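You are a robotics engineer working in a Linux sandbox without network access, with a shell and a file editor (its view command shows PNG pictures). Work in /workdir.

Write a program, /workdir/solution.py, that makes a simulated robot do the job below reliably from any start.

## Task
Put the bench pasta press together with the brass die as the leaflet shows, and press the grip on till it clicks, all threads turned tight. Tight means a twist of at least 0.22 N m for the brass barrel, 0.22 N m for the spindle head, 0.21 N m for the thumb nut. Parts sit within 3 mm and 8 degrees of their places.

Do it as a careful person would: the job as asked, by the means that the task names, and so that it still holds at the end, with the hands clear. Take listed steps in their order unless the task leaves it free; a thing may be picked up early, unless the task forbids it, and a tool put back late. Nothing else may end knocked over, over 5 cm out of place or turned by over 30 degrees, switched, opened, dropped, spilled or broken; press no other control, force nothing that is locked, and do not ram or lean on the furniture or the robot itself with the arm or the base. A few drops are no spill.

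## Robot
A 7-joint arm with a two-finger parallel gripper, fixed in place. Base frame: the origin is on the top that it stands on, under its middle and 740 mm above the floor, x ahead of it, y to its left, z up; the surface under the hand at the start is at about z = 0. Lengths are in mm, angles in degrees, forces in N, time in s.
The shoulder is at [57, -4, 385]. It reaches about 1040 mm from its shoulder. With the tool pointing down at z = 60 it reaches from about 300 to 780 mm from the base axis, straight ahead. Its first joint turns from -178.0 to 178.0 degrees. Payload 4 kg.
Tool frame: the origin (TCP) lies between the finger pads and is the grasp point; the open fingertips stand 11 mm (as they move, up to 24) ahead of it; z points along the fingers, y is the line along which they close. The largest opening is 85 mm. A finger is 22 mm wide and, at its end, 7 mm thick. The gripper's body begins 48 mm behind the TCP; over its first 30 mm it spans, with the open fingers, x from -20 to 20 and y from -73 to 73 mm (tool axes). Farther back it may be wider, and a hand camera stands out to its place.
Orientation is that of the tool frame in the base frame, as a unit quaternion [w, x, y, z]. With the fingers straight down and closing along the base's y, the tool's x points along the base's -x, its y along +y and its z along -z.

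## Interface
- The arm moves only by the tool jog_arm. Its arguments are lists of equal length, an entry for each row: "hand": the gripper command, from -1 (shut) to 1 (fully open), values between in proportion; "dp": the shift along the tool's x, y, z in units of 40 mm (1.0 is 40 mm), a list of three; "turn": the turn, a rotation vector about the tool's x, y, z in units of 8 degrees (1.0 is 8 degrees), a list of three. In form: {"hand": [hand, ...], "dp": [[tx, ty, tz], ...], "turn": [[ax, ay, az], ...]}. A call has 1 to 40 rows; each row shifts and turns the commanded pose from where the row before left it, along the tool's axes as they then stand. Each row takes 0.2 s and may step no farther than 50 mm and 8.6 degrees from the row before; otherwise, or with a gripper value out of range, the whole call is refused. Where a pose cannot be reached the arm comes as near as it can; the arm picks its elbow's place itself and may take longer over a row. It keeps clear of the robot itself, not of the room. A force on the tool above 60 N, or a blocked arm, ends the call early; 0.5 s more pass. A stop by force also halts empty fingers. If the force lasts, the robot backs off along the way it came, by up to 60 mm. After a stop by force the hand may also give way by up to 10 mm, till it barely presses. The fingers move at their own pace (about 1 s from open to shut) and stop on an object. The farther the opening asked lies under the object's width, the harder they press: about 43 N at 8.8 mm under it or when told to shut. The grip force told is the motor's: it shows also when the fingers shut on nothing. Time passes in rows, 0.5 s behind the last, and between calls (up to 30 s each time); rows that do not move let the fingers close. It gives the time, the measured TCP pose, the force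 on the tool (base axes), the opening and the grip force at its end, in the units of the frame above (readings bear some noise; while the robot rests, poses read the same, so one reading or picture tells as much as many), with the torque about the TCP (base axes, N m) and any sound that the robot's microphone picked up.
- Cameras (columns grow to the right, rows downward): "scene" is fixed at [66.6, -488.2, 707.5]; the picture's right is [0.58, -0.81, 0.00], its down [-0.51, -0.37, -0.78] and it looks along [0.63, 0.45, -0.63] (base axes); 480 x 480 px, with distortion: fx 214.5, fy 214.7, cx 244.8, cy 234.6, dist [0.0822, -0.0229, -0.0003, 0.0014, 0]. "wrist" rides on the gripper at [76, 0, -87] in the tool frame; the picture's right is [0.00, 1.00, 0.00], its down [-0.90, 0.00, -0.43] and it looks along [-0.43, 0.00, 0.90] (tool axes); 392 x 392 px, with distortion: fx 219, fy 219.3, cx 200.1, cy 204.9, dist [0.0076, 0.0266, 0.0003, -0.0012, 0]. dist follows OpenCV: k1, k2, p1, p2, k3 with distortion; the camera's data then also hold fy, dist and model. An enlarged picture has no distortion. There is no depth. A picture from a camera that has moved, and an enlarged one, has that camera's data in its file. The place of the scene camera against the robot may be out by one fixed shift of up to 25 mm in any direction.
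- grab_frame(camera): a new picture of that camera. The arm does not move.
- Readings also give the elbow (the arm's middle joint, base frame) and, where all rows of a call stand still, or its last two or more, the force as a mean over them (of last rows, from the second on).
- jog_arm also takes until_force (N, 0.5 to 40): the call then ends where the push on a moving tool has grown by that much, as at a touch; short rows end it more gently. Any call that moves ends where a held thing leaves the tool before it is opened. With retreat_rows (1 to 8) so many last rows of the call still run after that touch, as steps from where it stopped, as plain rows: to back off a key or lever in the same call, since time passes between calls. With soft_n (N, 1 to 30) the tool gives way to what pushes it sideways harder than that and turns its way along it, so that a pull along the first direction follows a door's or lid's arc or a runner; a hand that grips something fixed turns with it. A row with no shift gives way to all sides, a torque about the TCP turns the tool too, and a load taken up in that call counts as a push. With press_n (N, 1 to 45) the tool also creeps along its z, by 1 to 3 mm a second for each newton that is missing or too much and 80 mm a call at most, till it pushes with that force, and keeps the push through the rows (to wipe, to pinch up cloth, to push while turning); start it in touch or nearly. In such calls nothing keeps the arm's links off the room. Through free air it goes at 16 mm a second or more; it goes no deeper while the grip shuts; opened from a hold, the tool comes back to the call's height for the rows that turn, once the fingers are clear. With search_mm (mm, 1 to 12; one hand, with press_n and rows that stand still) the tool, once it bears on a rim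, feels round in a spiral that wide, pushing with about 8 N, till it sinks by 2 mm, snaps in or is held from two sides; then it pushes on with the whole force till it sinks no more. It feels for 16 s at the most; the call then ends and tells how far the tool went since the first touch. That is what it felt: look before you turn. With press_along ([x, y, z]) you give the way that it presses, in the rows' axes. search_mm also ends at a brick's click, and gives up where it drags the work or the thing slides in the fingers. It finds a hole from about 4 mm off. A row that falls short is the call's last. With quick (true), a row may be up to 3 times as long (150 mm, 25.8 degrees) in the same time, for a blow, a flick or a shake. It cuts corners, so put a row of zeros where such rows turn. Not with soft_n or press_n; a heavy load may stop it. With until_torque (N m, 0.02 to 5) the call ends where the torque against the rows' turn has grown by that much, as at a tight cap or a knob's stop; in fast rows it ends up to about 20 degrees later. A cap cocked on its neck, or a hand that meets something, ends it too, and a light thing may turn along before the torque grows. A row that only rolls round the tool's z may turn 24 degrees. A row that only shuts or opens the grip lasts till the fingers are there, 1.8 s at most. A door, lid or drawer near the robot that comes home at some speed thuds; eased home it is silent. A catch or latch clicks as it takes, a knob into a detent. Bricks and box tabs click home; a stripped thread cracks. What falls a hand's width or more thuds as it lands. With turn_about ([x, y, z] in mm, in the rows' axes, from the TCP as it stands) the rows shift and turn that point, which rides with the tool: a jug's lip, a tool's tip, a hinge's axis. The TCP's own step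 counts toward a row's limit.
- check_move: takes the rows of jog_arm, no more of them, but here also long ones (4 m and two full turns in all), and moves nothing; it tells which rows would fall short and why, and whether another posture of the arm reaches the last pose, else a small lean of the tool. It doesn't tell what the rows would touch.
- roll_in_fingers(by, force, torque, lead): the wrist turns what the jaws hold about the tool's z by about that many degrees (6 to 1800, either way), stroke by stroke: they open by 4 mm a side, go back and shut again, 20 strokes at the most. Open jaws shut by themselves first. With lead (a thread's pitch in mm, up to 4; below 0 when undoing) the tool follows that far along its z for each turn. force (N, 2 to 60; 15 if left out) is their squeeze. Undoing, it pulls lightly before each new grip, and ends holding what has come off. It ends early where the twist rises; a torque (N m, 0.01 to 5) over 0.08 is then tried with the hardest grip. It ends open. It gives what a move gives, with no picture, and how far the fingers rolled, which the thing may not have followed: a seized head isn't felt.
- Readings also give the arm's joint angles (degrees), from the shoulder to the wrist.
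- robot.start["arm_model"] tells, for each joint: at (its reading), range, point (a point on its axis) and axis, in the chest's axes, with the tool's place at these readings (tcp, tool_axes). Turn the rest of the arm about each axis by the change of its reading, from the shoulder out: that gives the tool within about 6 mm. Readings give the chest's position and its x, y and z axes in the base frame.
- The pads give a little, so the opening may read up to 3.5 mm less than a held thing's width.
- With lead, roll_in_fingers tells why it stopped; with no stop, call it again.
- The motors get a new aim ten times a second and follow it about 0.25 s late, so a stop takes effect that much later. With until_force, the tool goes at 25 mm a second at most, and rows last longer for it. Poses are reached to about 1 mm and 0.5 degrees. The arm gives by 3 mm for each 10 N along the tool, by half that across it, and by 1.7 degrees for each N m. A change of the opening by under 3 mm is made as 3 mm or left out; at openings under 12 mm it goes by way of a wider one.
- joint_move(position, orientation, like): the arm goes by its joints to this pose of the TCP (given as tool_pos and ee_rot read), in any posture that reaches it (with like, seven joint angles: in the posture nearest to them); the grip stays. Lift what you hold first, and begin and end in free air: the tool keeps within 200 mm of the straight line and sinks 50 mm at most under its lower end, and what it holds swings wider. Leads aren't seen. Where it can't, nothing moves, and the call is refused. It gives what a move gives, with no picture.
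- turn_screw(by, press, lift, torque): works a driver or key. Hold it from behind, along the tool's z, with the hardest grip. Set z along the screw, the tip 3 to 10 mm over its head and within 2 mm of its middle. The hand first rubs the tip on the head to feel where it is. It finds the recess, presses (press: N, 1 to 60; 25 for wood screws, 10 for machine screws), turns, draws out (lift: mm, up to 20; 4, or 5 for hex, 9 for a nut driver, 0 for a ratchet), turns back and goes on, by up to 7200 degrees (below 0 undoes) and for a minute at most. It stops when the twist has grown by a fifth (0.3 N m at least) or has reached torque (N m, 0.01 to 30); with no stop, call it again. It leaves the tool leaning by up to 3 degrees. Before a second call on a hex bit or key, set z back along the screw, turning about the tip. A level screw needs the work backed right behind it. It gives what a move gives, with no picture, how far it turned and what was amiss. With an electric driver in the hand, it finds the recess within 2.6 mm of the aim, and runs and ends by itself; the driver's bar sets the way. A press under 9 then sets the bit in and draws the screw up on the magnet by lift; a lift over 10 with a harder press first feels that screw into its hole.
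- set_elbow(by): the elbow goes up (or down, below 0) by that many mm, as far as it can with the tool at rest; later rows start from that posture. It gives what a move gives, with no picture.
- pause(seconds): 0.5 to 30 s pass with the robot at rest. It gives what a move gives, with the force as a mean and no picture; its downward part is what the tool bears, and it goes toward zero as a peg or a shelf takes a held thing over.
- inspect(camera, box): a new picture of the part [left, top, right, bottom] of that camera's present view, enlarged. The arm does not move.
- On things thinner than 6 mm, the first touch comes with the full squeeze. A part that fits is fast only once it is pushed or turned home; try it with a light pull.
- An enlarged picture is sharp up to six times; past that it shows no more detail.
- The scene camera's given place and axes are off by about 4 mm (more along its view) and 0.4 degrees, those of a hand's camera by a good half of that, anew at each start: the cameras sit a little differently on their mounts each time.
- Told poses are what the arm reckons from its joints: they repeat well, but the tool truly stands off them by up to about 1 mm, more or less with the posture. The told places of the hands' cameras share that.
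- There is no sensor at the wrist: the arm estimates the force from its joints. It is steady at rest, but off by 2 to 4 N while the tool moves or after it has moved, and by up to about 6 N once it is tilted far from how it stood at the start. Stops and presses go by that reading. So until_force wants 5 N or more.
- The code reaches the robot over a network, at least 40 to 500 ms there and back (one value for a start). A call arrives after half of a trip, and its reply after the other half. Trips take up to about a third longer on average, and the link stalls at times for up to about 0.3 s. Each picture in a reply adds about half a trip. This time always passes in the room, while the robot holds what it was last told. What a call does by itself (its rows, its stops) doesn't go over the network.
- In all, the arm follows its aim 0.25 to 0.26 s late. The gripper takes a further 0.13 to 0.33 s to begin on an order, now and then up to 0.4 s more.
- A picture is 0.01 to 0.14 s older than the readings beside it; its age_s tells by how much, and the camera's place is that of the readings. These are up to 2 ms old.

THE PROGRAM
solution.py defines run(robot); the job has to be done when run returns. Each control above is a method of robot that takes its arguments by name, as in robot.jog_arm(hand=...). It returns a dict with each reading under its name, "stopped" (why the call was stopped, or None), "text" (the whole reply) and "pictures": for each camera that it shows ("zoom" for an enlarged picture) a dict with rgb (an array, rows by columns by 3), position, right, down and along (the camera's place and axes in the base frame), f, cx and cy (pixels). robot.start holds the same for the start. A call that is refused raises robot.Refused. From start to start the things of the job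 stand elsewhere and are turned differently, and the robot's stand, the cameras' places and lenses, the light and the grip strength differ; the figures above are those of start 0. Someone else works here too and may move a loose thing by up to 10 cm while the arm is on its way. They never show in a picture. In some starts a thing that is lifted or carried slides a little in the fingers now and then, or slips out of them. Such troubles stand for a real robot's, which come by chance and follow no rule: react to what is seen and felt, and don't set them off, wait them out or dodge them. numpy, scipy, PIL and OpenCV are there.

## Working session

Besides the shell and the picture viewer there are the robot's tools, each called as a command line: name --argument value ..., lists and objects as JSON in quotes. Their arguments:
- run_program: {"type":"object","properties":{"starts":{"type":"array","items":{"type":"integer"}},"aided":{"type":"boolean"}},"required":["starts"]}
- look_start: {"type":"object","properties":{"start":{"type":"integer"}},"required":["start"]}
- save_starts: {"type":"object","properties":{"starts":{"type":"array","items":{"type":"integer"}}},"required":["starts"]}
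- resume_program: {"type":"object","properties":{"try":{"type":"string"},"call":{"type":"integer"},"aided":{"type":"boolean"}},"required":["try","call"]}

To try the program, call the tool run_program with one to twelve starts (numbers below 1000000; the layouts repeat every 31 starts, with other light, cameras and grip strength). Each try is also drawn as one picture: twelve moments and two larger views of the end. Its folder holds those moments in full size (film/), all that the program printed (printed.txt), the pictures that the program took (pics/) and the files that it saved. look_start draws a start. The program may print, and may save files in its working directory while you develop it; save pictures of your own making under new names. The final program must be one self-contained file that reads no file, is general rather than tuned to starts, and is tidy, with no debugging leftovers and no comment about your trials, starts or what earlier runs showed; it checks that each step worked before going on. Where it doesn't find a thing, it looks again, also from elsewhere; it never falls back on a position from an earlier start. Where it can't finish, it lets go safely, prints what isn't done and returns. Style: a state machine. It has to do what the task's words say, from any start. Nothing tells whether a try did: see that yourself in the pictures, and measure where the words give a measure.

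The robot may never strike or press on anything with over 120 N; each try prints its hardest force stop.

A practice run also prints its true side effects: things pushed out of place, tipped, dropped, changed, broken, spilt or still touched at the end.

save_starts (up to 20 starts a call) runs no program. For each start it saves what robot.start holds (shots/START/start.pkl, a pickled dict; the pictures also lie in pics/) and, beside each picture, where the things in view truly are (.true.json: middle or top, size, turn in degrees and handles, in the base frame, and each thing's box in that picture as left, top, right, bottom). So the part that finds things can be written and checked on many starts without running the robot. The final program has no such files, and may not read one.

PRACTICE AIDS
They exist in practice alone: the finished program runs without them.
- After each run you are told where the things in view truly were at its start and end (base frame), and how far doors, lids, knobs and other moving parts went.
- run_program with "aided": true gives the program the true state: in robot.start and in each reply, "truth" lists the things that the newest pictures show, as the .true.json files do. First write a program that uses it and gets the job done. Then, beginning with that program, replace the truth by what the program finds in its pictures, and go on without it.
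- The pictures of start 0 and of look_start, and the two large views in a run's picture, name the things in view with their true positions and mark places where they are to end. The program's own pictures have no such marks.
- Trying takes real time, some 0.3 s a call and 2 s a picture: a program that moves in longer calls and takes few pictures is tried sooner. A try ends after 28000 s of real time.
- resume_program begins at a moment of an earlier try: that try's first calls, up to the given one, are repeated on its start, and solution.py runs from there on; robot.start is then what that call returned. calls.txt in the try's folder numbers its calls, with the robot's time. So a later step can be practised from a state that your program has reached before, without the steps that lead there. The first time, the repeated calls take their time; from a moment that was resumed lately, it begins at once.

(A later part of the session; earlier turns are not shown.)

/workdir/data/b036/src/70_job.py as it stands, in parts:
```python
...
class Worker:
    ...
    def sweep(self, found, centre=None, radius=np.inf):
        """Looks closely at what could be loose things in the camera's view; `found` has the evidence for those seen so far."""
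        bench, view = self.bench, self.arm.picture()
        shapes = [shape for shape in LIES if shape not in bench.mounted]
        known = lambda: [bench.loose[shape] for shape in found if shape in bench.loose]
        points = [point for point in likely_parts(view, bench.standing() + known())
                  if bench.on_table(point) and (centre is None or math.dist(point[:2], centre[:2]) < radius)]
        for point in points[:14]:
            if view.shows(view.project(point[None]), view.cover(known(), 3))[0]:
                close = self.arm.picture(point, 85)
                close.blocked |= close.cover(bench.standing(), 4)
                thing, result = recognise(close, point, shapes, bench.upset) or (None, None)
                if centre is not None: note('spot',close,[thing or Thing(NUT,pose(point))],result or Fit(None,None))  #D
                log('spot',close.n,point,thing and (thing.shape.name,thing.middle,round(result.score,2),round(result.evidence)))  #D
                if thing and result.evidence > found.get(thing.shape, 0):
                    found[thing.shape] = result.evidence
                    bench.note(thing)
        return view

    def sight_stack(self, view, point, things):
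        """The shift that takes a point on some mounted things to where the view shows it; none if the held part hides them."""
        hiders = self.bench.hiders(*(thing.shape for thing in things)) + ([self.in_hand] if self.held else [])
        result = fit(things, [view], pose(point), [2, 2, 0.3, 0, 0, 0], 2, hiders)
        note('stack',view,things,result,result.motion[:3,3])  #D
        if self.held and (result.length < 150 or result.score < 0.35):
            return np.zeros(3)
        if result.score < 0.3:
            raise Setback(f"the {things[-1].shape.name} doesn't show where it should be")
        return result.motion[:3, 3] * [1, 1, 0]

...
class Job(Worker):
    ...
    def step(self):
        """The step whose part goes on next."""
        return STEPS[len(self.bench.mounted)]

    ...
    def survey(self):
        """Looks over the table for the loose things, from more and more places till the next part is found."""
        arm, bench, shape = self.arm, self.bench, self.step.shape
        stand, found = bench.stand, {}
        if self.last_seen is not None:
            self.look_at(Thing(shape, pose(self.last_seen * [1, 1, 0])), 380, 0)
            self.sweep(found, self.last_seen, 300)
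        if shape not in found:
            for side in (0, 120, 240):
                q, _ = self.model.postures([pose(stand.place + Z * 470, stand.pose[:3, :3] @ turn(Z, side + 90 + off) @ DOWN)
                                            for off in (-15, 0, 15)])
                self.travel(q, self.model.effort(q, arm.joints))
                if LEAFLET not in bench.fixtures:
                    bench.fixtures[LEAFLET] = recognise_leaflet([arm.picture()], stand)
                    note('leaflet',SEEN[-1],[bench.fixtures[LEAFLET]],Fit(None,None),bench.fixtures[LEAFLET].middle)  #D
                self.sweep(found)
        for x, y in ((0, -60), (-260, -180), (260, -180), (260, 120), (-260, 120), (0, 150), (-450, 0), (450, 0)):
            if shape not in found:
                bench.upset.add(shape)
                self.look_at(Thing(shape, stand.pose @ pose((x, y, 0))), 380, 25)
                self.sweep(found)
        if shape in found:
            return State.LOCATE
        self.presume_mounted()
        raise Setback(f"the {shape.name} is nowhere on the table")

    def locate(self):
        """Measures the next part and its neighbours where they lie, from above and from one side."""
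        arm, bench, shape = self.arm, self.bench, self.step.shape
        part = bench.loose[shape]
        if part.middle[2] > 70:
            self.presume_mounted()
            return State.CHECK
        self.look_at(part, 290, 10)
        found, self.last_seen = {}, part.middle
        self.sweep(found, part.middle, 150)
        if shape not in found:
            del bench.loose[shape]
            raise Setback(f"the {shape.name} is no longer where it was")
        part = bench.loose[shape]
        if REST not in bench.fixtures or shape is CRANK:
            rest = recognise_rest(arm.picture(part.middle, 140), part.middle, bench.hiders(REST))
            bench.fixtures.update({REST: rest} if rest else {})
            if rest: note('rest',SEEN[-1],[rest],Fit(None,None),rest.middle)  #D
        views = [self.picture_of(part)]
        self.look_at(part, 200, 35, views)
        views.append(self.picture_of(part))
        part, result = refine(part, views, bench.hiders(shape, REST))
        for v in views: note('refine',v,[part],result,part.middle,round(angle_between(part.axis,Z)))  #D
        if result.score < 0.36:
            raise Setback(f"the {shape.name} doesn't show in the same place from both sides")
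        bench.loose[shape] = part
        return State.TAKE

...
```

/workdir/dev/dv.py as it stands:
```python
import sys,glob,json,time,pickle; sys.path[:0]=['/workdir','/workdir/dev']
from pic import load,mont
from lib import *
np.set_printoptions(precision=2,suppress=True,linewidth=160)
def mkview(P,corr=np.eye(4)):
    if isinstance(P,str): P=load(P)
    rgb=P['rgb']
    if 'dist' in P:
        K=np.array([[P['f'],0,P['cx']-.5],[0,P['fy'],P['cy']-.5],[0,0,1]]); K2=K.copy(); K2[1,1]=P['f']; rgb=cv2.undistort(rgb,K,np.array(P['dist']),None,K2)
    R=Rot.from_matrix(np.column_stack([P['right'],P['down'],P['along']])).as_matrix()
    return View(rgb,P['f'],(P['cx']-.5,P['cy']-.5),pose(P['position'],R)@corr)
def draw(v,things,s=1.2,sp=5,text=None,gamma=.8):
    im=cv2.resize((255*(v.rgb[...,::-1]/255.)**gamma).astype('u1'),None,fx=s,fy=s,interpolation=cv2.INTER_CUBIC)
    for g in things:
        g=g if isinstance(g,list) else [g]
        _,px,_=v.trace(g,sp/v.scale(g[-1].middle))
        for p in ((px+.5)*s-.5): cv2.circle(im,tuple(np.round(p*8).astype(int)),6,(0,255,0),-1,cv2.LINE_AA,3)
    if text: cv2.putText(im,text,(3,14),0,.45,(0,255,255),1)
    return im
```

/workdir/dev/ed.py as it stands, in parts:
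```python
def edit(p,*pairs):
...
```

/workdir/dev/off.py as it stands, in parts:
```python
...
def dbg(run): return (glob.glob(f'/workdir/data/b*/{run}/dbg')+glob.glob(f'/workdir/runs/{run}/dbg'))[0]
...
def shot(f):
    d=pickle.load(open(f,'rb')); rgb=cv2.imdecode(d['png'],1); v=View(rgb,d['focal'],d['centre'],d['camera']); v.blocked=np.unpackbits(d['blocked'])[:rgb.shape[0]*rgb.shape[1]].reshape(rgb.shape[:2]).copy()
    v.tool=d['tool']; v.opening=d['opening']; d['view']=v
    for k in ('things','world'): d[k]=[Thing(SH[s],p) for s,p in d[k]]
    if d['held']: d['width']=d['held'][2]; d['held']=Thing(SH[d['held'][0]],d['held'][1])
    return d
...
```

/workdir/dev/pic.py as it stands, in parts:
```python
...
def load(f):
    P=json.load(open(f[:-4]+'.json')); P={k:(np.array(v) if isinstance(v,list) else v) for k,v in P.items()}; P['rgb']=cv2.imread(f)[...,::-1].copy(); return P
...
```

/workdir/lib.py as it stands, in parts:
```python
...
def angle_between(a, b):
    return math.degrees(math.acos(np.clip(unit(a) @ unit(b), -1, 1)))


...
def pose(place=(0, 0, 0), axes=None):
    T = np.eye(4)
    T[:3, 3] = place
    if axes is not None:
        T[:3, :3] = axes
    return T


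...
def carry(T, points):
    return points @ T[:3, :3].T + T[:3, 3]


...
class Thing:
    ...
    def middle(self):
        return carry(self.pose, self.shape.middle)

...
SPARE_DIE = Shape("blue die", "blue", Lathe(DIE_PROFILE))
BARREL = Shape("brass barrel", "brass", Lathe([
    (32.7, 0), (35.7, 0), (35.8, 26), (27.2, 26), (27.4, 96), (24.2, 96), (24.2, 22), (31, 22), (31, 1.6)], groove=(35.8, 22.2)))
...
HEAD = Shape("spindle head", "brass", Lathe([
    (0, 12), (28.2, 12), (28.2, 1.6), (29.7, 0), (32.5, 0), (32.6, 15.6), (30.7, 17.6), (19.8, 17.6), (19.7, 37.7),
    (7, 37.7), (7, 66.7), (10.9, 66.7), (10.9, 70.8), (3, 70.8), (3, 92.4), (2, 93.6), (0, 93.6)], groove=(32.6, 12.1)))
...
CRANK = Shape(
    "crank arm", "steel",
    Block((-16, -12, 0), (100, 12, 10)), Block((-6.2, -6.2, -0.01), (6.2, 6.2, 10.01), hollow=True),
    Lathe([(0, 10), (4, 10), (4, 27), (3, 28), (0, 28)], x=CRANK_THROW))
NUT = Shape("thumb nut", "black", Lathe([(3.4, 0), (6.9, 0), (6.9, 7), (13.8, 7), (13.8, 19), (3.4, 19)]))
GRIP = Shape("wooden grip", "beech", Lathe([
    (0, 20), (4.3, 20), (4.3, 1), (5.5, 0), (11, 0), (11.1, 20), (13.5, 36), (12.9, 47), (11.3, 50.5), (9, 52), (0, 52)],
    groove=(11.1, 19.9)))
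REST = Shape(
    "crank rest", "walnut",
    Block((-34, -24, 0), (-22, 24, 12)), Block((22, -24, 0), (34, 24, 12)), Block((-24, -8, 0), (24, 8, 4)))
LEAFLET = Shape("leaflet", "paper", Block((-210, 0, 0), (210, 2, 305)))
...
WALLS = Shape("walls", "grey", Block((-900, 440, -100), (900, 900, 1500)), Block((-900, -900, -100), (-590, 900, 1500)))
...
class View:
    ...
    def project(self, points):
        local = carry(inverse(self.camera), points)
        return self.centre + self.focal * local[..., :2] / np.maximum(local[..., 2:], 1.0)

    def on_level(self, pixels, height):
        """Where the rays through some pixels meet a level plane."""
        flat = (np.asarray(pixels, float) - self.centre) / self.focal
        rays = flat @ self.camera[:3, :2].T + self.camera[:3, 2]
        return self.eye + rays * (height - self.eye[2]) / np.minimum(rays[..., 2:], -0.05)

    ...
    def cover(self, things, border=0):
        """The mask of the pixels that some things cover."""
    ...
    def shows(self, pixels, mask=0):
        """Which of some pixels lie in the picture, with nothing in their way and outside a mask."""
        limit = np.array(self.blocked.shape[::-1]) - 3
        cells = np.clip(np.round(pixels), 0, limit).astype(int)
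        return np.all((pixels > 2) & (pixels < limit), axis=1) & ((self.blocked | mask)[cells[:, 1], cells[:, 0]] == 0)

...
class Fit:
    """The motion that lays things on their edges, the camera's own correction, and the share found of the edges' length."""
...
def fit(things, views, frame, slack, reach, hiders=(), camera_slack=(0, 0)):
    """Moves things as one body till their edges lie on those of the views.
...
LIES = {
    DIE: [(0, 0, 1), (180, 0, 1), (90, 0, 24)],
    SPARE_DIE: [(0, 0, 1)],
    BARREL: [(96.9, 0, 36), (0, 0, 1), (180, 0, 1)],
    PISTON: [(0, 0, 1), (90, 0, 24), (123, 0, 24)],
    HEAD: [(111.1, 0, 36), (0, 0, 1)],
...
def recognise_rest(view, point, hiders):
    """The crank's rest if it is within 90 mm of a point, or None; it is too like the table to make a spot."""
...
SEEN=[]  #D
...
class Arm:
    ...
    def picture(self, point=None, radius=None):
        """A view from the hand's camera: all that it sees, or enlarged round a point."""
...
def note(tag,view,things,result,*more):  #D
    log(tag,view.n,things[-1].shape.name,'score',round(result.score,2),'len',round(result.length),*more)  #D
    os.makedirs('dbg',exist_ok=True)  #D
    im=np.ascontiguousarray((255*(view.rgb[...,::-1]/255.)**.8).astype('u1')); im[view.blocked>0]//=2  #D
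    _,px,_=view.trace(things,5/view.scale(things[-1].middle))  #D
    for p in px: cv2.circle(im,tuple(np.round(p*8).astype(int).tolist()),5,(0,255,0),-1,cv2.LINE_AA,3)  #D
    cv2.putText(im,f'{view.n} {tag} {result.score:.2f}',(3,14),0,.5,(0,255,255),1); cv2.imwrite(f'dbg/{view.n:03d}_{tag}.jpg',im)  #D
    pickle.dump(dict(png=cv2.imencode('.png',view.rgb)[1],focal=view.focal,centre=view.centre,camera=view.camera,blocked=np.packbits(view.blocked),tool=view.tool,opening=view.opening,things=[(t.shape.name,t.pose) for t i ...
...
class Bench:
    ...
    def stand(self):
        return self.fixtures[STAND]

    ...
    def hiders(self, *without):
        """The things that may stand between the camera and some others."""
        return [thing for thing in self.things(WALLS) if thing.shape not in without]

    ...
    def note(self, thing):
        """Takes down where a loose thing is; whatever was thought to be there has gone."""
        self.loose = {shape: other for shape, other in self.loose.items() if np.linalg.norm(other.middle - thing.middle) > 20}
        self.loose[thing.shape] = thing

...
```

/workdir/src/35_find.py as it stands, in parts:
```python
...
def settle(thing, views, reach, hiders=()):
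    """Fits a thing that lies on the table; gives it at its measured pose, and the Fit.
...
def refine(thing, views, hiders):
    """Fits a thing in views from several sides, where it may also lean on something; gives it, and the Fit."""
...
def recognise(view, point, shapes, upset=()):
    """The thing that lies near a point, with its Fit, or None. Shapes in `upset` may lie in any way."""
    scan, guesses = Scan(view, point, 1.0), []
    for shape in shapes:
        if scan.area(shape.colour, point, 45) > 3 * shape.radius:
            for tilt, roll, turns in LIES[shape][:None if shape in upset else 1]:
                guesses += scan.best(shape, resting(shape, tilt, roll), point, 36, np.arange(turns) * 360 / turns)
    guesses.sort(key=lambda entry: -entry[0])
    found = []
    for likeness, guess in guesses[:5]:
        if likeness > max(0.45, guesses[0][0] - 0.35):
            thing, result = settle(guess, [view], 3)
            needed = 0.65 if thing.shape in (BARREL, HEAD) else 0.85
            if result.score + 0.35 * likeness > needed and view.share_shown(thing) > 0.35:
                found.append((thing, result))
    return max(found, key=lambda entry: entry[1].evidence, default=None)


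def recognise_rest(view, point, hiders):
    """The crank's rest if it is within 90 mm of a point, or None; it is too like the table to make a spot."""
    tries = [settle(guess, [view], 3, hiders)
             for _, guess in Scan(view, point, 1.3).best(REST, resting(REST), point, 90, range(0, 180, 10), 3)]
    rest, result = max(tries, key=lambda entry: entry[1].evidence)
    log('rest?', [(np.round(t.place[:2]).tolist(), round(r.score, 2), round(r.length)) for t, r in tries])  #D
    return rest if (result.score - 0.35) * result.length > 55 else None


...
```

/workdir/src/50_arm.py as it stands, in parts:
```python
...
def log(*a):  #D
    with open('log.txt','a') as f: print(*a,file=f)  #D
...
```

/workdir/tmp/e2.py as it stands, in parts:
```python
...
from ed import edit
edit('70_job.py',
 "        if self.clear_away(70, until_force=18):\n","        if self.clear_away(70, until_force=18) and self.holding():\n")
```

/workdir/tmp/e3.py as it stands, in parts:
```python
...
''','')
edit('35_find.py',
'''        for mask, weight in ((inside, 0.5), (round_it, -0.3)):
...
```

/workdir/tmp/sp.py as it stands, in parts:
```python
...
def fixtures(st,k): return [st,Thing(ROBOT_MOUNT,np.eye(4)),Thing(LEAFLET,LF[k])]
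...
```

View /workdir/tmp/m.png

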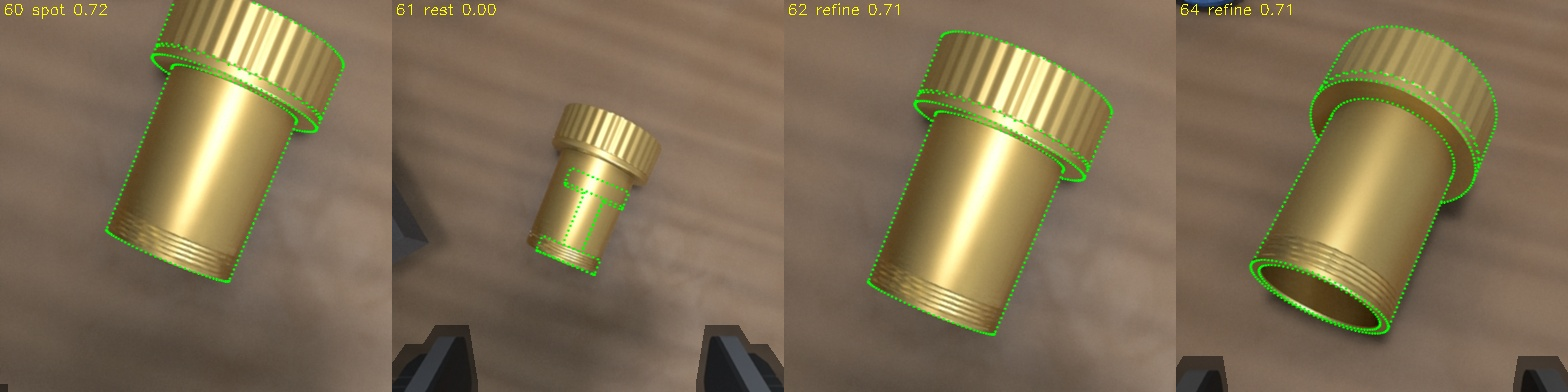

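```bash
cd /workdir; ls shots | tr '\n' ' '; echo; python - <<'E'
import json,glob
f=sorted(glob.glob('shots/*/pics/*scene*.true.json')+glob.glob('shots/*/*scene*.true.json'))
print(len(f),f[:2])
print(json.dumps(json.load(open(f[0])))[:1500])
E
cat dev/lay.py | head -20; grep -c "===== PARK" data/b03[4-7]/*/log.txt | grep -v ':0'
```

```text
0 1 10 11 12 13 14 15 16 17 18 19 2 20 21 22 23 24 25 26 27 28 29 3 30 4 5 6 7 8 9 
31 ['shots/0/pics/000_scene.true.json', 'shots/1/pics/000_scene.true.json']
{"time_s": 0.0, "things": [{"name": "brass die", "centre": [373.0, -124.0, 9.0], "size": [53.0, 53.0, 18.0], "yaw": -12.0, "tilt": 0, "foot_top_z": [0.0, 18.0], "box": [205, 295, 220, 309]}, {"name": "piston", "centre": [317.0, 188.0, 21.0], "size": [47.0, 47.0, 42.0], "yaw": -28.0, "tilt": 0, "foot_top_z": [0.0, 42.0], "box": [140, 267, 154, 280]}, {"name": "crank arm", "centre": [700.0, -289.0, 14.0], "size": [116.0, 24.0, 28.0], "yaw": 49.0, "tilt": 0, "foot_top_z": [0.0, 28.0], "box": [284, 257, 301, 280]}, {"name": "brass barrel", "centre": [257.0, 31.0, 33.0], "size": [72.0, 72.0, 96.0], "yaw": 158.0, "tilt": 97, "foot_top_z": [-9.0, 75.0], "box": [140, 284, 175, 315]}, {"name": "spindle head", "centre": [777.0, -35.0, 19.0], "size": [65.0, 65.0, 92.0], "yaw": 13.0, "tilt": 111, "foot_top_z": [-28.0, 66.0], "box": [244, 231, 257, 244]}, {"name": "thumb nut", "centre": [520.0, -112.0, 10.0], "size": [28.0, 28.0, 19.0], "yaw": 83.0, "tilt": 0, "foot_top_z": [0.0, 19.0], "box": [231, 272, 238, 279]}, {"name": "wooden grip", "centre": [663.0, -211.0, 13.0], "size": [27.0, 27.0, 52.0], "yaw": 138.0, "tilt": 86, "foot_top_z": [-2.0, 28.0], "box": [266, 261, 278, 268]}, {"name": "leaflet", "centre": [531.0, 257.0, 133.0], "size": [420.0, 193.0, 265.0], "yaw": -29.0, "tilt": 0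, "foot_top_z": [0.0, 265.0], "box": [106, 179, 223, 269]}, {"name": "crank rest", "centre": [500.0, -196.0, 6.0], "size": [68.0, 48.0, 12.0], "yaw": -45.0, "tilt": 0, "foot_top_z": [0.0, 12.0], "box": [23
from dv import *
ST={0:(417,6,-45),1:(389,300,0),2:(390,251,0),3:(441,249,0),4:(489,-63,-45),5:(388,300,0),6:(339,304,0),7:(500,74,-135),8:(391,298,0),9:(390,297,0),10:(388,301,0),11:(250,-340,-90),12:(576,147,-135),13:(392,201,0),14:(67,487,45),16:(388,202,0),17:(421,-138,-45),18:(459,146,180),19:(392,249,0),20:(345,8,-45),21:(486,-66,-45),22:(390,300,0),23:(486,-62,-45),24:(455,-31,-45),25:(417,6,-45),27:(391,301,0),28:(288,302,0),30:(512,192,180)}
def stand(k): x,y,a=ST[k]; return Thing(STAND,pose([x,y,0],turn(Z,a)))
def truth(k):
    th={}
    for c in ('scene','wrist'):
        for t in json.load(open(f'/workdir/shots/{k}/pics/000_{c}.true.json'))['things']: th[t['name']]=t
    return th
def startview(k):
    s=pickle.load(open(f'/workdir/shots/{k}/start.pkl','rb')); v=mkview(f'/workdir/shots/{k}/pics/000_wrist.png')
    w,x,y,z=s['ee_rot']; T=pose(s['tool_pos'],Rot.from_quat([x,y,z,w]).as_matrix())
    v.blocked=v.cover([fingers(T,85)],4)|cv2.dilate((v.rgb.sum(2)==0).astype('u1'),np.ones((5,5)))
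    return v
data/b034/034_start57/log.txt:1
data/b034/034_start60/log.txt:2
data/b034/034_start66/log.txt:1
data/b034/034_start76/log.txt:2
data/b034/034_start83/log.txt:2
data/b034/034_start84/log.txt:1
data/b035/035_start101/log.txt:1
data/b035/035_start110/log.txt:1
data/b035/035_start114/log.txt:3
data/b035/035_start117/log.txt:1
data/b035/035_start119/log.txt:1
data/b036/036_start136/log.txt:1
data/b036/036_start140/log.txt:1
data/b037/037_start145/log.txt:2
data/b037/037_start148/log.txt:1
data/b037/037_start150/log.txt:1
data/b037/037_start153/log.txt:2
```

```bash
cd /workdir; cat > tmp/rest_eval.py <<'E'
import sys; sys.path.insert(0,'dev')
from off import *
import json,re
def truth(k):
    th={}
    for c in ('scene','wrist'):
        for t in json.load(open(f'/workdir/shots/{k}/pics/000_{c}.true.json'))['things']: th[t['name']]=t
    return th
for f in sorted(glob.glob('data/b03[4-7]/*/dbg/*_rest.pkl')):
    s=int(re.search(r'start(\d+)',f).group(1)); d=shot(f); t=truth(s%31).get('crank rest')
    r=d['things'][0]; hid=[x for x in d['world'] if x.shape not in (REST,WALLS)]
    v=d['view']; part=min([x for x in hid if x.shape in LIES],key=lambda x:np.linalg.norm(v.project(x.middle)-196))
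    a=fit([r],[v],pose(r.middle),[1,1,0,0,0,1],1,hid)
    v.blocked|=v.cover(hid,4)
    n=recognise_rest(v,part.middle,hid)
    b=fit([r],[v],pose(r.middle),[1,1,0,0,0,1],1,hid)
    print(f.split('/')[2],f[-12:-9],s%31,part.shape.name,r.middle[:2].round(),t and t['centre'][:2],'old',round(a.score,2),round(a.length),'masked',round(b.score,2),round(b.length),'new',n and n.middle[:2].round())
E
ls -la lib.py; cat dev/build.sh; python tmp/rest_eval.py
```

```text
-rw-r--r-- 1 agent agent 111412 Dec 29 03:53 lib.py
#!/bin/bash
# build.sh [extras]: debug build; build.sh final: stripped build
cd /workdir; cat src/*.py > lib.py
if [ "$1" = final ]; then grep -v '  #D$' lib.py > solution.py; else cat lib.py $@ > solution.py; fi
034_start56 267 25 crank arm [ 499. -196.] [500.0, -196.0] old 0.82 548 masked 0.82 548 new [ 499. -196.]
034_start57 285 26 thumb nut [542. 165.] [542.0, 165.0] old 0.69 485 masked 0.69 485 new [542. 165.]
034_start59 272 28 crank arm [493. 216.] None old 0.85 561 masked 0.85 561 new [493. 216.]
034_start60 320 29 crank arm [407.  18.] [408.0, 19.0] old 0.62 404 masked 0.65 324 new [407.  18.]
034_start61 268 30 crank arm [308. 286.] [308.0, 285.0] old 0.52 483 masked 0.52 483 new [308. 286.]
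034_start62 262 0 thumb nut [ 499. -196.] [500.0, -196.0] old 0.71 547 masked 0.71 547 new [ 499. -196.]
034_start66 032 4 brass die [ 570. -266.] [571.0, -266.0] old 0.63 533 masked 0.63 533 new [ 570. -266.]
034_start67 057 5 brass barrel [ 76. 504.] None old 0.78 151 masked 0.83 128 new None
034_start67 223 5 crank arm [593. 215.] None old 0.63 535 masked 0.63 535 new [593. 215.]
034_start83 061 21 brass barrel [ 214. -158.] [571.0, -266.0] old 0.82 125 masked 0.0 0 new None
034_start84 032 22 brass die [592. 216.] None old 0.59 514 masked 0.59 514 new [592. 216.]
035_start101 172 8 spindle head [583. 220.] [592.0, 215.0] old 0.7 434 masked 0.7 434 new [583. 220.]
035_start107 274 14 thumb nut [267. 570.] None old 0.71 564 masked 0.71 564 new [267. 570.]
035_start114 401 21 thumb nut [ 570. -267.] [571.0, -266.0] old 0.87 481 masked 0.87 481 new [ 570. -267.]
035_start115 032 22 brass die [594. 216.] None old 0.55 514 masked 0.55 514 new [594. 216.]
035_start117 345 24 thumb nut [ 535. -230.] None old 0.81 534 masked 0.81 534 new [ 535. -230.]
035_start119 345 26 wooden grip [543. 165.] [542.0, 165.0] old 0.78 338 masked 0.78 338 new [543. 165.]
035_start93 310 0 thumb nut [ 499. -197.] [500.0, -196.0] old 0.66 551 masked 0.66 551 new [ 499. -197.]
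035_start94 188 1 spindle head [609. 217.] None old 0.82 464 masked 0.82 464 new [609. 217.]
035_start94 257 1 crank arm [608. 217.] None old 0.83 482 masked 0.83 451 new [608. 217.]
035_start96 302 3 crank arm [642. 165.] [642.0, 165.0] old 0.81 546 masked 0.81 546 new [642. 165.]
035_start97 191 4 spindle head [ 570. -266.] [571.0, -266.0] old 0.85 534 masked 0.85 534 new [ 570. -266.]
036_start126 222 2 crank arm [632. 166.] [633.0, 166.0] old 0.69 332 masked 0.69 295 new [632. 166.]
036_start129 058 5 brass barrel [ 74. 503.] None old 0.71 182 masked 0.71 132 new None
036_start129 216 5 crank arm [593. 215.] None old 0.6 536 masked 0.6 536 new [593. 215.]
036_start130 237 6 crank arm [568. 258.] None old 0.68 533 masked 0.68 533 new [568. 258.]
036_start131 220 7 crank arm [369. -72.] None old 0.59 542 masked 0.59 542 new [369. -72.]
036_start131 234 7 crank arm [370. -73.] None old 0.6 509 masked 0.6 509 new [370. -73.]
036_start133 185 9 spindle head [602. 300.] [603.0, 299.0] old 0.82 465 masked 0.85 435 new [602. 300.]
036_start136 335 12 spindle head [370.  66.] [370.0, 66.0] old 0.86 443 masked 0.86 443 new [370.  66.]
036_start137 240 13 crank arm [592. 114.] [592.0, 115.0] old 0.84 536 masked 0.84 536 new [592. 114.]
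036_start139 149 15 spindle head [593. 214.] [592.0, 215.0] old 0.75 565 masked 0.75 565 new [593. 214.]
036_start140 331 16 thumb nut [591. 114.] [592.0, 115.0] old 0.75 477 masked 0.75 477 new [591. 114.]
036_start142 266 18 thumb nut [257. 235.] [258.0, 235.0] old 0.65 487 masked 0.65 487 new [257. 235.]
037_start143 059 19 brass barrel [229. 271.] [592.0, 165.0] old 0.84 170 masked 0.91 128 new [239. 273.]
037_start143 217 19 crank arm [592. 164.] [592.0, 165.0] old 0.82 539 masked 0.82 539 new [592. 164.]
037_start145 061 21 brass barrel [ 214. -159.] [571.0, -266.0] old 0.81 136 masked 0.0 0 new None
037_start145 349 21 crank arm [ 570. -268.] [571.0, -266.0] old 0.73 538 masked 0.73 538 new [ 570. -268.]
037_start146 382 22 wooden grip [592. 214.] None old 0.77 527 masked 0.77 527 new [592. 214.]
037_start147 356 23 wooden grip [ 570. -266.] None old 0.64 479 masked 0.64 479 new [ 570. -266.]
037_start148 282 24 thumb nut [ 535. -231.] None old 0.6 572 masked 0.6 572 new [ 535. -231.]
037_start149 227 25 crank arm [ 500. -196.] [500.0, -196.0] old 0.7 562 masked 0.7 562 new [ 500. -196.]
037_start150 264 26 thumb nut [541. 163.] [542.0, 165.0] old 0.85 489 masked 0.85 489 new [541. 163.]
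037_start152 238 28 crank arm [491. 215.] None old 0.86 560 masked 0.86 560 new [491. 215.]
037_start153 264 29 crank arm [409.  19.] [408.0, 19.0] old 0.69 354 masked 0.72 275 new [409.  19.]
037_start154 234 30 crank arm [308. 285.] [308.0, 285.0] old 0.58 489 masked 0.58 489 new [308. 285.]
```

```bash
cd /workdir; python - <<'E'
import glob,re,ast
rows=[]
for f in glob.glob('data/b03[3-7]/*/log.txt'):
    for l in open(f):
        if l.startswith('rest?'):
            t=ast.literal_eval(l[6:]); b=max(t,key=lambda e:(e[1]-.4)*e[2] if e[2]>230 else -1e9)
            rows.append((b[1],b[2],f.split('/')[2],b[0]))
rows.sort()
print(len(rows)); print([r for r in rows if .3<r[0]<.6 and r[1]>230])
E
sed -n '/def picture/,/^    def [a-oq-z]/p' src/50_arm.py; cat dev/sv.py; ls data/survey
```

```text
414
[(0.31, 231, '036_start137', [781.0, 258.0]), (0.31, 267, '036_start139', [112.0, 525.0]), (0.32, 288, '037_start144', [410.0, 114.0]), (0.32, 298, '037_start153', [628.0, -353.0]), (0.32, 350, '037_start144', [440.0, -186.0]), (0.32, 544, '037_start149', [496.0, -193.0]), (0.33, 320, '033_start45', [72.0, 524.0]), (0.34, 343, '036_start135', [312.0, -59.0]), (0.34, 363, '035_start97', [587.0, 14.0]), (0.34, 374, '035_start117', [564.0, 26.0]), (0.34, 517, '035_start97', [560.0, -277.0]), (0.35, 234, '036_start137', [303.0, -36.0]), (0.35, 290, '035_start101', [420.0, 392.0]), (0.35, 439, '036_start136', [599.0, 167.0]), (0.35, 466, '036_start139', [361.0, 318.0]), (0.39, 308, '035_start117', [434.0, 137.0]), (0.4, 254, '034_start61', [682.0, 187.0]), (0.41, 372, '035_start97', [588.0, 6.0]), (0.42, 250, '034_start76', [48.0, 541.0]), (0.42, 280, '036_start140', [299.0, 171.0]), (0.52, 483, '034_start61', [308.0, 286.0]), (0.55, 514, '035_start115', [594.0, 216.0]), (0.58, 489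, '037_start154', [308.0, 285.0]), (0.59, 542, '036_start131', [369.0, -72.0])]
    def picture(self, point=None, radius=None):
        """A view from the hand's camera: all that it sees, or enlarged round a point."""
        size = np.array(self.lens["rgb"].shape[1::-1])
        middle, half = size / 2, size.min() / 2 - 1
        if point is not None:
            local = carry(inverse(self.tool @ self.mount), point)
            scale = self.lens["f"] / max(local[2], 30)
            half = np.clip(radius * scale, size.min() / 12, half)
            middle = np.clip([self.lens["cx"], self.lens["cy"]] + scale * local[:2], half, size - 1 - half)
        box = [int(round(v)) for v in (*(middle - half), *(middle + half))]
        reply = self.robot.inspect(camera="wrist", box=box)
        shot = reply["pictures"]["zoom"]
        view = View(shot["rgb"], shot["f"], (shot["cx"] - 0.5, shot["cy"] - 0.5), self.camera_of(shot) @ self.mount_error)
        view.blocked = view.cover([fingers(self.tool, self.opening)], border=round(2 + shot["f"] / 150))
        COUNT[0]+=1; COUNT[1]+=1; view.n=COUNT[0]; view.tool=self.tool; view.opening=self.opening; view.truth={t['name']:t for t in reply.get('truth',[])}; SEEN.append(view); del SEEN[:-8]  #D
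        return view


from lay import *
KS=sorted(int(f.split('/')[-1][:-4]) for f in glob.glob('/workdir/data/survey/*.pkl'))
def survey(k):
    D=pickle.load(open(f'/workdir/data/survey/{k}.pkl','rb')); V=[]
    for d in D['views']:
        v=View(d['rgb'],d['focal'],d['centre'],d['camera']); v.blocked=d['blocked']; v.tag=d['tag']; v.spot=d.get('spot'); v.tool=d['tool']; V.append(v)
    return Thing(STAND,D['stand']),V,{**truth(k),**D['truth']}
0.pkl
1.pkl
10.pkl
11.pkl
15.pkl
18.pkl
19.pkl
2.pkl
20.pkl
26.pkl
3.pkl
4.pkl
5.pkl
6.pkl
7.pkl
8.pkl
9.pkl
```

```bash
cd /workdir; cat src/50_arm.py; cat dev/dry.py
```

```text
# ---------------------------------------------------------------- the arm itself

import time  #D
np.set_printoptions(precision=1,suppress=True,linewidth=250)  #D
def log(*a):  #D
    with open('log.txt','a') as f: print(*a,file=f)  #D
KNOWN=('text','t','tool_pos','ee_rot','wrist_force','torque','opening','grip_force','joint angles','elbow',"joints allow a turn about the tool's z of",'chest position','chest axes','truth','pictures','mean force')  #D
COUNT=[0,0]  #D
SEEN=[]  #D
class Setback(Exception):
    """A step did not go as planned."""


class Refusal(Setback):
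    """The robot would not take an order."""


class Arm:
    """Moves the robot, and takes pictures with the hand's camera."""

    ROW_TIME = 0.2

    def __init__(self, robot):
        self.robot = robot
        self.reading = robot.start
        self.model = Kinematics(robot.start)
        self.asked_opening = WIDEST
        self.aim = self.tool
        self.lens = robot.start["pictures"]["wrist"]
        self.told_mount = inverse(self.tool) @ self.camera_of(self.lens)
        self.mount_error = np.eye(4)
        self.heard = ""

    @staticmethod
    def camera_of(picture):
        axes = np.column_stack([picture["right"], picture["down"], picture["along"]])
        return pose(picture["position"], Rot.from_matrix(axes).as_matrix())

    @property
    def tool(self):
        w, x, y, z = self.reading["ee_rot"]
        return pose(self.reading["tool_pos"], Rot.from_quat([x, y, z, w]).as_matrix())

    @property
    def joints(self):
        return np.array(self.reading["joint angles"])

    @property
    def opening(self):
        return self.reading["opening"]

    @property
    def mount(self):
        """The camera's pose in the tool frame."""
        return self.told_mount @ self.mount_error

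    def call(self, control, **arguments):
        """Runs one of the robot's controls; gives the reason why it was stopped, if it was."""
        try:
            self.reading = getattr(self.robot, control)(**arguments)
        except self.robot.Refused as refusal:
            log('REFUSED',COUNT[0],control,refusal,np.round(self.joints).astype(int).tolist(),np.round(arguments.get('like',[])).astype(int).tolist(),np.round(arguments.get('position',[])),self.reading['tool_pos'])  #D
            raise Refusal(f"{control} was refused: {refusal}") from refusal
        COUNT[0]+=1; log('>>',COUNT[0],control,{k:v for k,v in arguments.items() if k not in('hand','dp','turn','like','position','orientation','press_along')},len(arguments.get('dp',[])),self.reading['t'],self.reading['tool_pos'],self.reading['wrist_force'],self.reading['torque'][2],self.reading['opening'],np.round(self.joints).astype(int).tolist(),{k:str(v)[:110] for k,v in self.reading.items() if k not in KNOWN and v is not None and not k.startswith('stopped in')})  #D
        self.heard += str(self.reading.get("heard") or "")
        return self.reading["stopped"] or next((line for line in self.reading if line.startswith("out of reach")), None)

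    def jog(self, steps, **options):
        """Runs rows, each given as a shift in mm and a rotation vector in degrees along the tool's axes."""
        steps = np.reshape(steps, (-1, 6))
        hand = float(np.clip(2 * self.asked_opening / WIDEST - 1, -1, 1))
        for first in range(0, len(steps), 40):
            rows = steps[first:first + 40]
            stopped = self.call("jog_arm", hand=[hand] * len(rows), dp=(rows[:, :3] / 40).tolist(),
                                turn=(rows[:, 3:] / 8).tolist(), **options)
            if stopped or "press_n" in options:
                self.aim = self.tool
            else:
                for row in rows:
                    self.aim = self.aim @ twist(row)
            if stopped:
                return stopped
        return None

    def glide(self, goal, speed=100.0, **options):
        """Goes to a tool pose in a straight line."""
        change = inverse(self.aim) @ goal
        swing = Rot.from_matrix(change[:3, :3]).as_rotvec(degrees=True)
        far, wide = gap(self.aim, goal)
        count = max(1, math.ceil(far / (speed * self.ROW_TIME)), math.ceil(wide / 6))
        steps = [np.append(change[:3, 3] @ Rot.from_rotvec(swing * k / count, degrees=True).as_matrix(), swing) / count
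                 for k in range(count)]
        return self.jog(steps, **options)

    def set_opening(self, opening):
        self.asked_opening = float(np.clip(opening, 0, WIDEST))
        self.jog(np.zeros((3, 6)))

    def swing(self, q):
        """Goes by the joints to a posture; tells whether the robot found a way."""
        goal = self.model.tools(q[None])[0]
        x, y, z, w = Rot.from_matrix(goal[:3, :3]).as_quat().tolist()
        try:
            stopped = self.call("joint_move", position=goal[:3, 3].tolist(), orientation=[w, x, y, z], like=q.tolist())
        except Refusal:
            return False
        self.aim = self.tool if stopped else goal
        if stopped:
            raise Setback(f"the arm was stopped on its way: {stopped}")
        return True

    def trail(self, q):
        """Leads the tool by rows along the way that a joint move to the posture q would give it."""
        path = np.linspace(self.joints, q, 100)
        tools, steps, at, last = self.model.tools(path), [], self.aim, 0
        for k in range(1, len(path)):
            ahead = min(k + 1, len(path) - 1)
            far, wide = gap(at, tools[ahead])
            if k == ahead or far > 38 or wide > 7.5 or np.abs(path[ahead] - path[last]).max() > 9:
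                change = inverse(at) @ tools[k]
                steps.append(np.append(change[:3, 3], Rot.from_matrix(change[:3, :3]).as_rotvec(degrees=True)))
                at, last = tools[k], k
        stopped = self.jog(steps)
        if stopped:
            raise Setback(f"the arm was stopped on its way: {stopped}")

    def advance(self, q, halvings=2):
        """Goes to a posture; where the robot finds no way it does so by halves, and in the end by rows."""
        if self.swing(q):
            return
        if halvings:
            self.advance((self.joints + q) / 2, halvings - 1)
            self.advance(q, halvings - 1)
        else:
            self.trail(q)
            if np.abs(self.joints - q).max() > 8:
                self.swing(q)

    def follow(self, stops):
        """Passes through postures, in legs that keep the tool near a straight line; tells whether the arm kept to them."""
        start = self.joints
        for stop in stops:
            for legs in range(1, 9):
                path = self.model.forward(np.linspace(start, stop, 8 * legs + 1))[0]
                pieces = [path[8 * k:8 * k + 9] for k in range(legs)]
                if all(np.linalg.norm(p - np.linspace(p[0], p[-1], 9), axis=1).max() < 120
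                       and p[:, 2].min() > min(p[0, 2], p[-1, 2]) - 25 for p in pieces):
                    break
            for q in np.linspace(start, stop, legs + 1)[1:]:
                self.advance(q)
                if np.abs(self.joints - q).max() > 25:
                    return False
            start = stop
        return True

    def rewind(self, tool, posture):
        """Turns the hand round its own axis to a pose, and brings the arm back to a posture like the given one."""
        legs = math.ceil(np.abs(self.joints - posture)[:6].max() / 13 + 0.01)
        q = np.linspace(self.joints, posture, legs + 1)[1:]
        axes = [axes_from(tool[:3, 2], R[:, 0]) for R in self.model.forward(q)[1][:-1]] + [tool[:3, :3]]
        for via, R in zip(self.model.polish(q, tool[:3, 3], np.array(axes))[0], axes):
            if not self.swing(via):
                self.glide(pose(tool[:3, 3], R))

    def stroke(self, angle, **options):
        """Turns what lies between the jaws and lets go of it; gives the reason why it ended early, if it did."""
        stopped = self.call("roll_in_fingers", by=angle, force=25, **options)
        self.aim, self.asked_opening = self.tool, self.opening
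        return stopped

    def picture(self, point=None, radius=None):
        """A view from the hand's camera: all that it sees, or enlarged round a point."""
        size = np.array(self.lens["rgb"].shape[1::-1])
        middle, half = size / 2, size.min() / 2 - 1
        if point is not None:
            local = carry(inverse(self.tool @ self.mount), point)
            scale = self.lens["f"] / max(local[2], 30)
            half = np.clip(radius * scale, size.min() / 12, half)
            middle = np.clip([self.lens["cx"], self.lens["cy"]] + scale * local[:2], half, size - 1 - half)
        box = [int(round(v)) for v in (*(middle - half), *(middle + half))]
        reply = self.robot.inspect(camera="wrist", box=box)
        shot = reply["pictures"]["zoom"]
        view = View(shot["rgb"], shot["f"], (shot["cx"] - 0.5, shot["cy"] - 0.5), self.camera_of(shot) @ self.mount_error)
        view.blocked = view.cover([fingers(self.tool, self.opening)], border=round(2 + shot["f"] / 150))
        COUNT[0]+=1; COUNT[1]+=1; view.n=COUNT[0]; view.tool=self.tool; view.opening=self.opening; view.truth={t['name']:t for t in reply.get('truth',[])}; SEEN.append(view); del SEEN[:-8]  #D
        return view


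"""kinematic dry run with perfect perception"""
import sys; sys.path[:0]=['/workdir/dev']
from off import *
import types, builtins
OK=lambda: Fit(np.eye(4),np.eye(4),1.,1000.)
lib.note=lambda *a:None; lib.checkpoint=lambda *a:None; lib.print=lambda *a:None
lib.refine=lambda t,v,h:(t,OK()); lib.fit=lambda *a,**k:OK(); lib.recognise=lambda *a:None; lib.recognise_rest=lambda *a:None
def mbp(p,*a): return p,OK()
mbp.tries=0; lib.measure_between_pads=mbp; lib.measure_mounted=lambda p,v,h:(p,OK())
EV=[]
def lg(*a):
    if a[0]=='=====': EV.append(a[1][:3].lower())
    if a[0]=='SETBACK': EV.append('!'+str(a[1]))
    if a[0]=='push': EV.append(f'<{a[1] and (a[1][0],a[1][2])}>')
    if a[0]=='plan': EV.append(f'[{a[1][0]}{a[2]}/{a[8]}/{a[10]}]')
lib.log=lg
class Dry(Job):
    def __init__(s,k):
        super().__init__(Fake(pickle.load(open(f'/workdir/shots/{k}/start.pkl','rb')))); a=s.arm; s.calibrated=True; s.PATIENCE=5
        a.picture=lambda *x:types.SimpleNamespace(eye=carry(a.tool,CAMERA_PLACE),n=0)
        def call(control,**k):
            if control=='joint_move':
                q=np.array(k['like']); r=s.router().rooms(np.linspace(a.joints,q,30)); 
                if r.min()<min(r[0].min(),r[-1].min(),3)-2.5: EV.append(f'!!graze{r.min():.0f}')
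                setq(s,q)
            if control=='roll_in_fingers': return 'twist'
            if control=='jog_arm':
                if s.held and k.get('until_force')==18:
                    r=min(s.router().rooms(s.model.polish(a.joints[None],(a.aim@pose(np.array(k['dp'][0])*40*n))[None,:3,3],a.aim[None,:3,:3])[0])[0,1:1+len(s.bench.things())].min() for n in range(1,len(k['dp'])+1))
                    if r<-2.5: EV.append(f'!!lift{r:.0f}')
                T=a.aim; q=a.joints
                for dp,tn in zip(k['dp'],k['turn']):
                    T=T@twist(np.r_[np.array(dp)*40,np.array(tn)*8]); q2,good=s.model.polish(q[None],T[None,:3,3],T[None,:3,:3],5)
                    if not good[0] or s.model.margin(q2).min()<0: EV.append('!!short'); break
                    q=q2[0]
                keep=a.aim; setq(s,q); a.aim=keep
                if arm_room(s.model,q[None],s.bench.things())[0]<0: EV.append('!!arm')
                w=(k['hand'][0]+1)*42.5
                a.reading['opening']=s.held_width if abs(s.held_width-12-w)<.01 or (s.held_width<12 and w==0) else w
                if k.get('press_n',0)>11: a.heard+='snap'
                if k.get('until_force')==6: return 'touch'
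        a.call=call
    def sweep(s,found,*a): found.update({sh:1 for sh in s.bench.loose})
    def sight_square(s,v): pass
    def park(s):
        sh=s.held.shape; r=super().park(); t=s.bench.loose[sh]
        if sh is CRANK and t.axis[2]>.3: s.bench.loose[sh]=Thing(sh,pose(t.middle*[1,1,0],turn(Z,bearing(t.pose[:3,0])))@resting(sh))
        EV.append('>%d'%angle_between(t.axis,Z)); return r
    def go(s,until=None):
        EV.clear(); st=s.next_task()
        while st is not State.DONE:
            if until and until in s.secured: return True
            EV.append(st.name[:3].lower())
            if st is State.GIVE_UP: s.give_up(); return False
            try: st=getattr(s,st.name.lower())()
            except Setback as e: EV.append('!'+str(e)); st=s.detour(State.RECOVER,str(e))
        return True
W=pickle.load(open('/workdir/data/worlds.pkl','rb'))
def world(k,n=0):
    j=Dry(k); b=j.bench; w={SH[x]:Thing(SH[x],p.copy()) for x,p in W[k].items()}
    b.set_stand(w.pop(STAND)); b.fixtures.update({s:w.pop(s) for s in (LEAFLET,REST) if s in w}); b.loose=w
    for st in STEPS[:n]:
        sh=st.shape; del b.loose[sh]; b.mounted[sh]=Thing(sh,b.seats(sh,st.home)[0][0]); b.mounted[sh].pose[:3,:3]=b.stand.pose[:3,:3]; j.secured.add(sh)
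    if n:
        q=j.model.postures(pose(b.stand.place+Z*400,axes_from(-Z,b.stand.place)))[0]; setq(j,q[np.argmin(j.model.strain(q))])
    return j
def put(j,sh,lie,rng,near,far=130):
    for _ in range(500):
        c=near+heading(rng.uniform(0,360))*rng.uniform(0,far)
        t=Thing(sh,pose(c*[1,1,0],turn(Z,rng.uniform(0,360)))@resting(sh,*lie[:2]))
        if clearance(carry(t.pose,sh.corners)[None],0.,j.bench.things(sh))[0]>2 and j.bench.on_table(t.middle): break
    j.bench.loose[sh]=t; j.bench.upset.add(sh); return t
short=lambda: ' '.join(k for k,_ in __import__('itertools').groupby(e for e in EV if e not in('loc','tak','che','fas','rec','mou','pre','fin','par','nud')))
if __name__=='__main__':
    mode,half=sys.argv[1],int(sys.argv[2])
    if mode=='all':
        for k in list(W)[half::2]:
            t=time.time(); j=world(k); ok=j.go(); builtins.print(k,ok,short(),round(time.time()-t),flush=True)
    else:
        rng=np.random.default_rng(half)
        for n,st in enumerate(STEPS):
            if mode!='drop' and mode not in st.shape.name: continue
            for lie in LIES[st.shape]:
                for rep in range(int(sys.argv[3])):
                    k=list(W)[rng.integers(len(W))]; t0=time.time(); j=world(k,n)
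                    t=put(j,st.shape,lie,rng,j.bench.stand.place if rep%2 else j.bench.loose[st.shape].middle)
                    ok=j.go(st.shape); builtins.print(st.shape.name,lie[:2],k,carry(inverse(j.bench.stand.pose),t.middle)[:2].round(),'OK' if ok else 'FAIL',short()[:230],round(time.time()-t0),flush=True)
```

```bash
cd /workdir; cat dev/ed.py; python - <<'E'
import sys; sys.path.insert(0,'dev')
from ed import edit
edit('35_find.py',
'''            thing, result = settle(guess, [view], 3)
            needed = 0.65 if thing.shape in (BARREL, HEAD) else 0.85
''',
'''            thing, result = settle(guess, [view], 3)
            large = thing.shape in (BARREL, HEAD)
            if large and thing.shape in upset and result.score < 0.55:
                thing, result = refine(thing, [view], ())
            needed = 0.65 if large else 0.85
''',
'''    return rest if (result.score - 0.35) * result.length > 55 else None
''',
'''    return rest if result.length > 230 and (result.score - 0.35) * result.length > 55 else None
''')
edit('70_job.py',
'''                if thing and result.evidence > found.get(thing.shape, 0):
''',
'''                if thing and result.evidence > found.get(thing.shape, -np.inf):
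''',
'''    def sight_stack(self, view, point, things):
''',
'''    def sight_rest(self, point):
        """Takes down where the crank's rest is, if it is near a point."""
        rest = recognise_rest(self.arm.picture(point, 140), point, self.bench.hiders(REST))
        if rest:
            self.bench.fixtures[REST] = rest
            note('rest',SEEN[-1],[rest],Fit(None,None),rest.middle)  #D

    def seek_rest(self, view):
        """Searches the table in a view piece by piece, from the stand outward, till the crank's rest is known."""
        pieces = sorted(((x, y, 0) for x in range(-320, 321, 160) for y in (-220, -60, 100)), key=np.linalg.norm)
        points = carry(self.bench.stand.pose, np.array(pieces))
        for point in points[view.shows(view.project(points))]:
            if REST not in self.bench.fixtures:
                self.sight_rest(point)

    def sight_stack(self, view, point, things):
''',
'''                    note('leaflet',SEEN[-1],[bench.fixtures[LEAFLET]],Fit(None,None),bench.fixtures[LEAFLET].middle)  #D
                self.sweep(found)
''',
'''                    note('leaflet',SEEN[-1],[bench.fixtures[LEAFLET]],Fit(None,None),bench.fixtures[LEAFLET].middle)  #D
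                self.seek_rest(self.sweep(found))
''',
'''            rest = recognise_rest(arm.picture(part.middle, 140), part.middle, bench.hiders(REST))
            bench.fixtures.update({REST: rest} if rest else {})
            if rest: note('rest',SEEN[-1],[rest],Fit(None,None),rest.middle)  #D
''',
'''            self.sight_rest(part.middle)
''',
'''        arm, bench, shape = self.arm, self.bench, self.step.shape
        part = bench.loose[shape]
        if part.middle[2] > 70:
''',
'''        bench, shape = self.bench, self.step.shape
        part = bench.loose[shape]
        if part.middle[2] > 70:
''')
E
dev/build.sh; cat > tmp/t.py <<'E'
import sys; sys.path.insert(0,'dev')
from off import *
ims=[]
for n in (182,188,194,200,206,218,262):
    d=shot(dbg('037_start145')+f'/{n}_spot.pkl'); v=d['view']; p=v.on_level(np.array([196.,196.]),15)
    t0=time.time(); r=recognise(v,p,[HEAD,CRANK,NUT,GRIP,SPARE_DIE],{HEAD})
    print(n,r and (r[0].shape.name,r[0].middle,round(angle_between(r[0].axis,Z)),round(r[1].score,2)),round(time.time()-t0,1))
E
python tmp/t.py
```

```text
def edit(p,*pairs):
    p='/workdir/src/'+p; s=open(p).read()
    for a,b in zip(pairs[::2],pairs[1::2]):
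        if isinstance(a,tuple):
            i=s.index(a[0]); j=s.index(a[1],i); s=s[:i]+b+s[j:]
        else:
            assert s.count(a)==1,(s.count(a),a); s=s.replace(a,b)
    open(p,'w').write(s)
182 ('spindle head', array([ 598.8, -192.8,   23. ]), 116, 0.79) 0.7
188 ('spindle head', array([ 599.7, -193.3,   22.9]), 116, 0.78) 0.6
194 ('spindle head', array([ 599. , -192.9,   23. ]), 116, 0.78) 0.7
200 ('spindle head', array([ 599.7, -193.1,   22.9]), 116, 0.76) 0.7
206 ('spindle head', array([ 598.8, -192.8,   23. ]), 116, 0.77) 0.7
218 ('spindle head', array([ 598.9, -192.9,   23. ]), 116, 0.79) 0.7
262 ('spindle head', array([ 599.1, -193.4,   22.9]), 116, 0.76) 0.8
```

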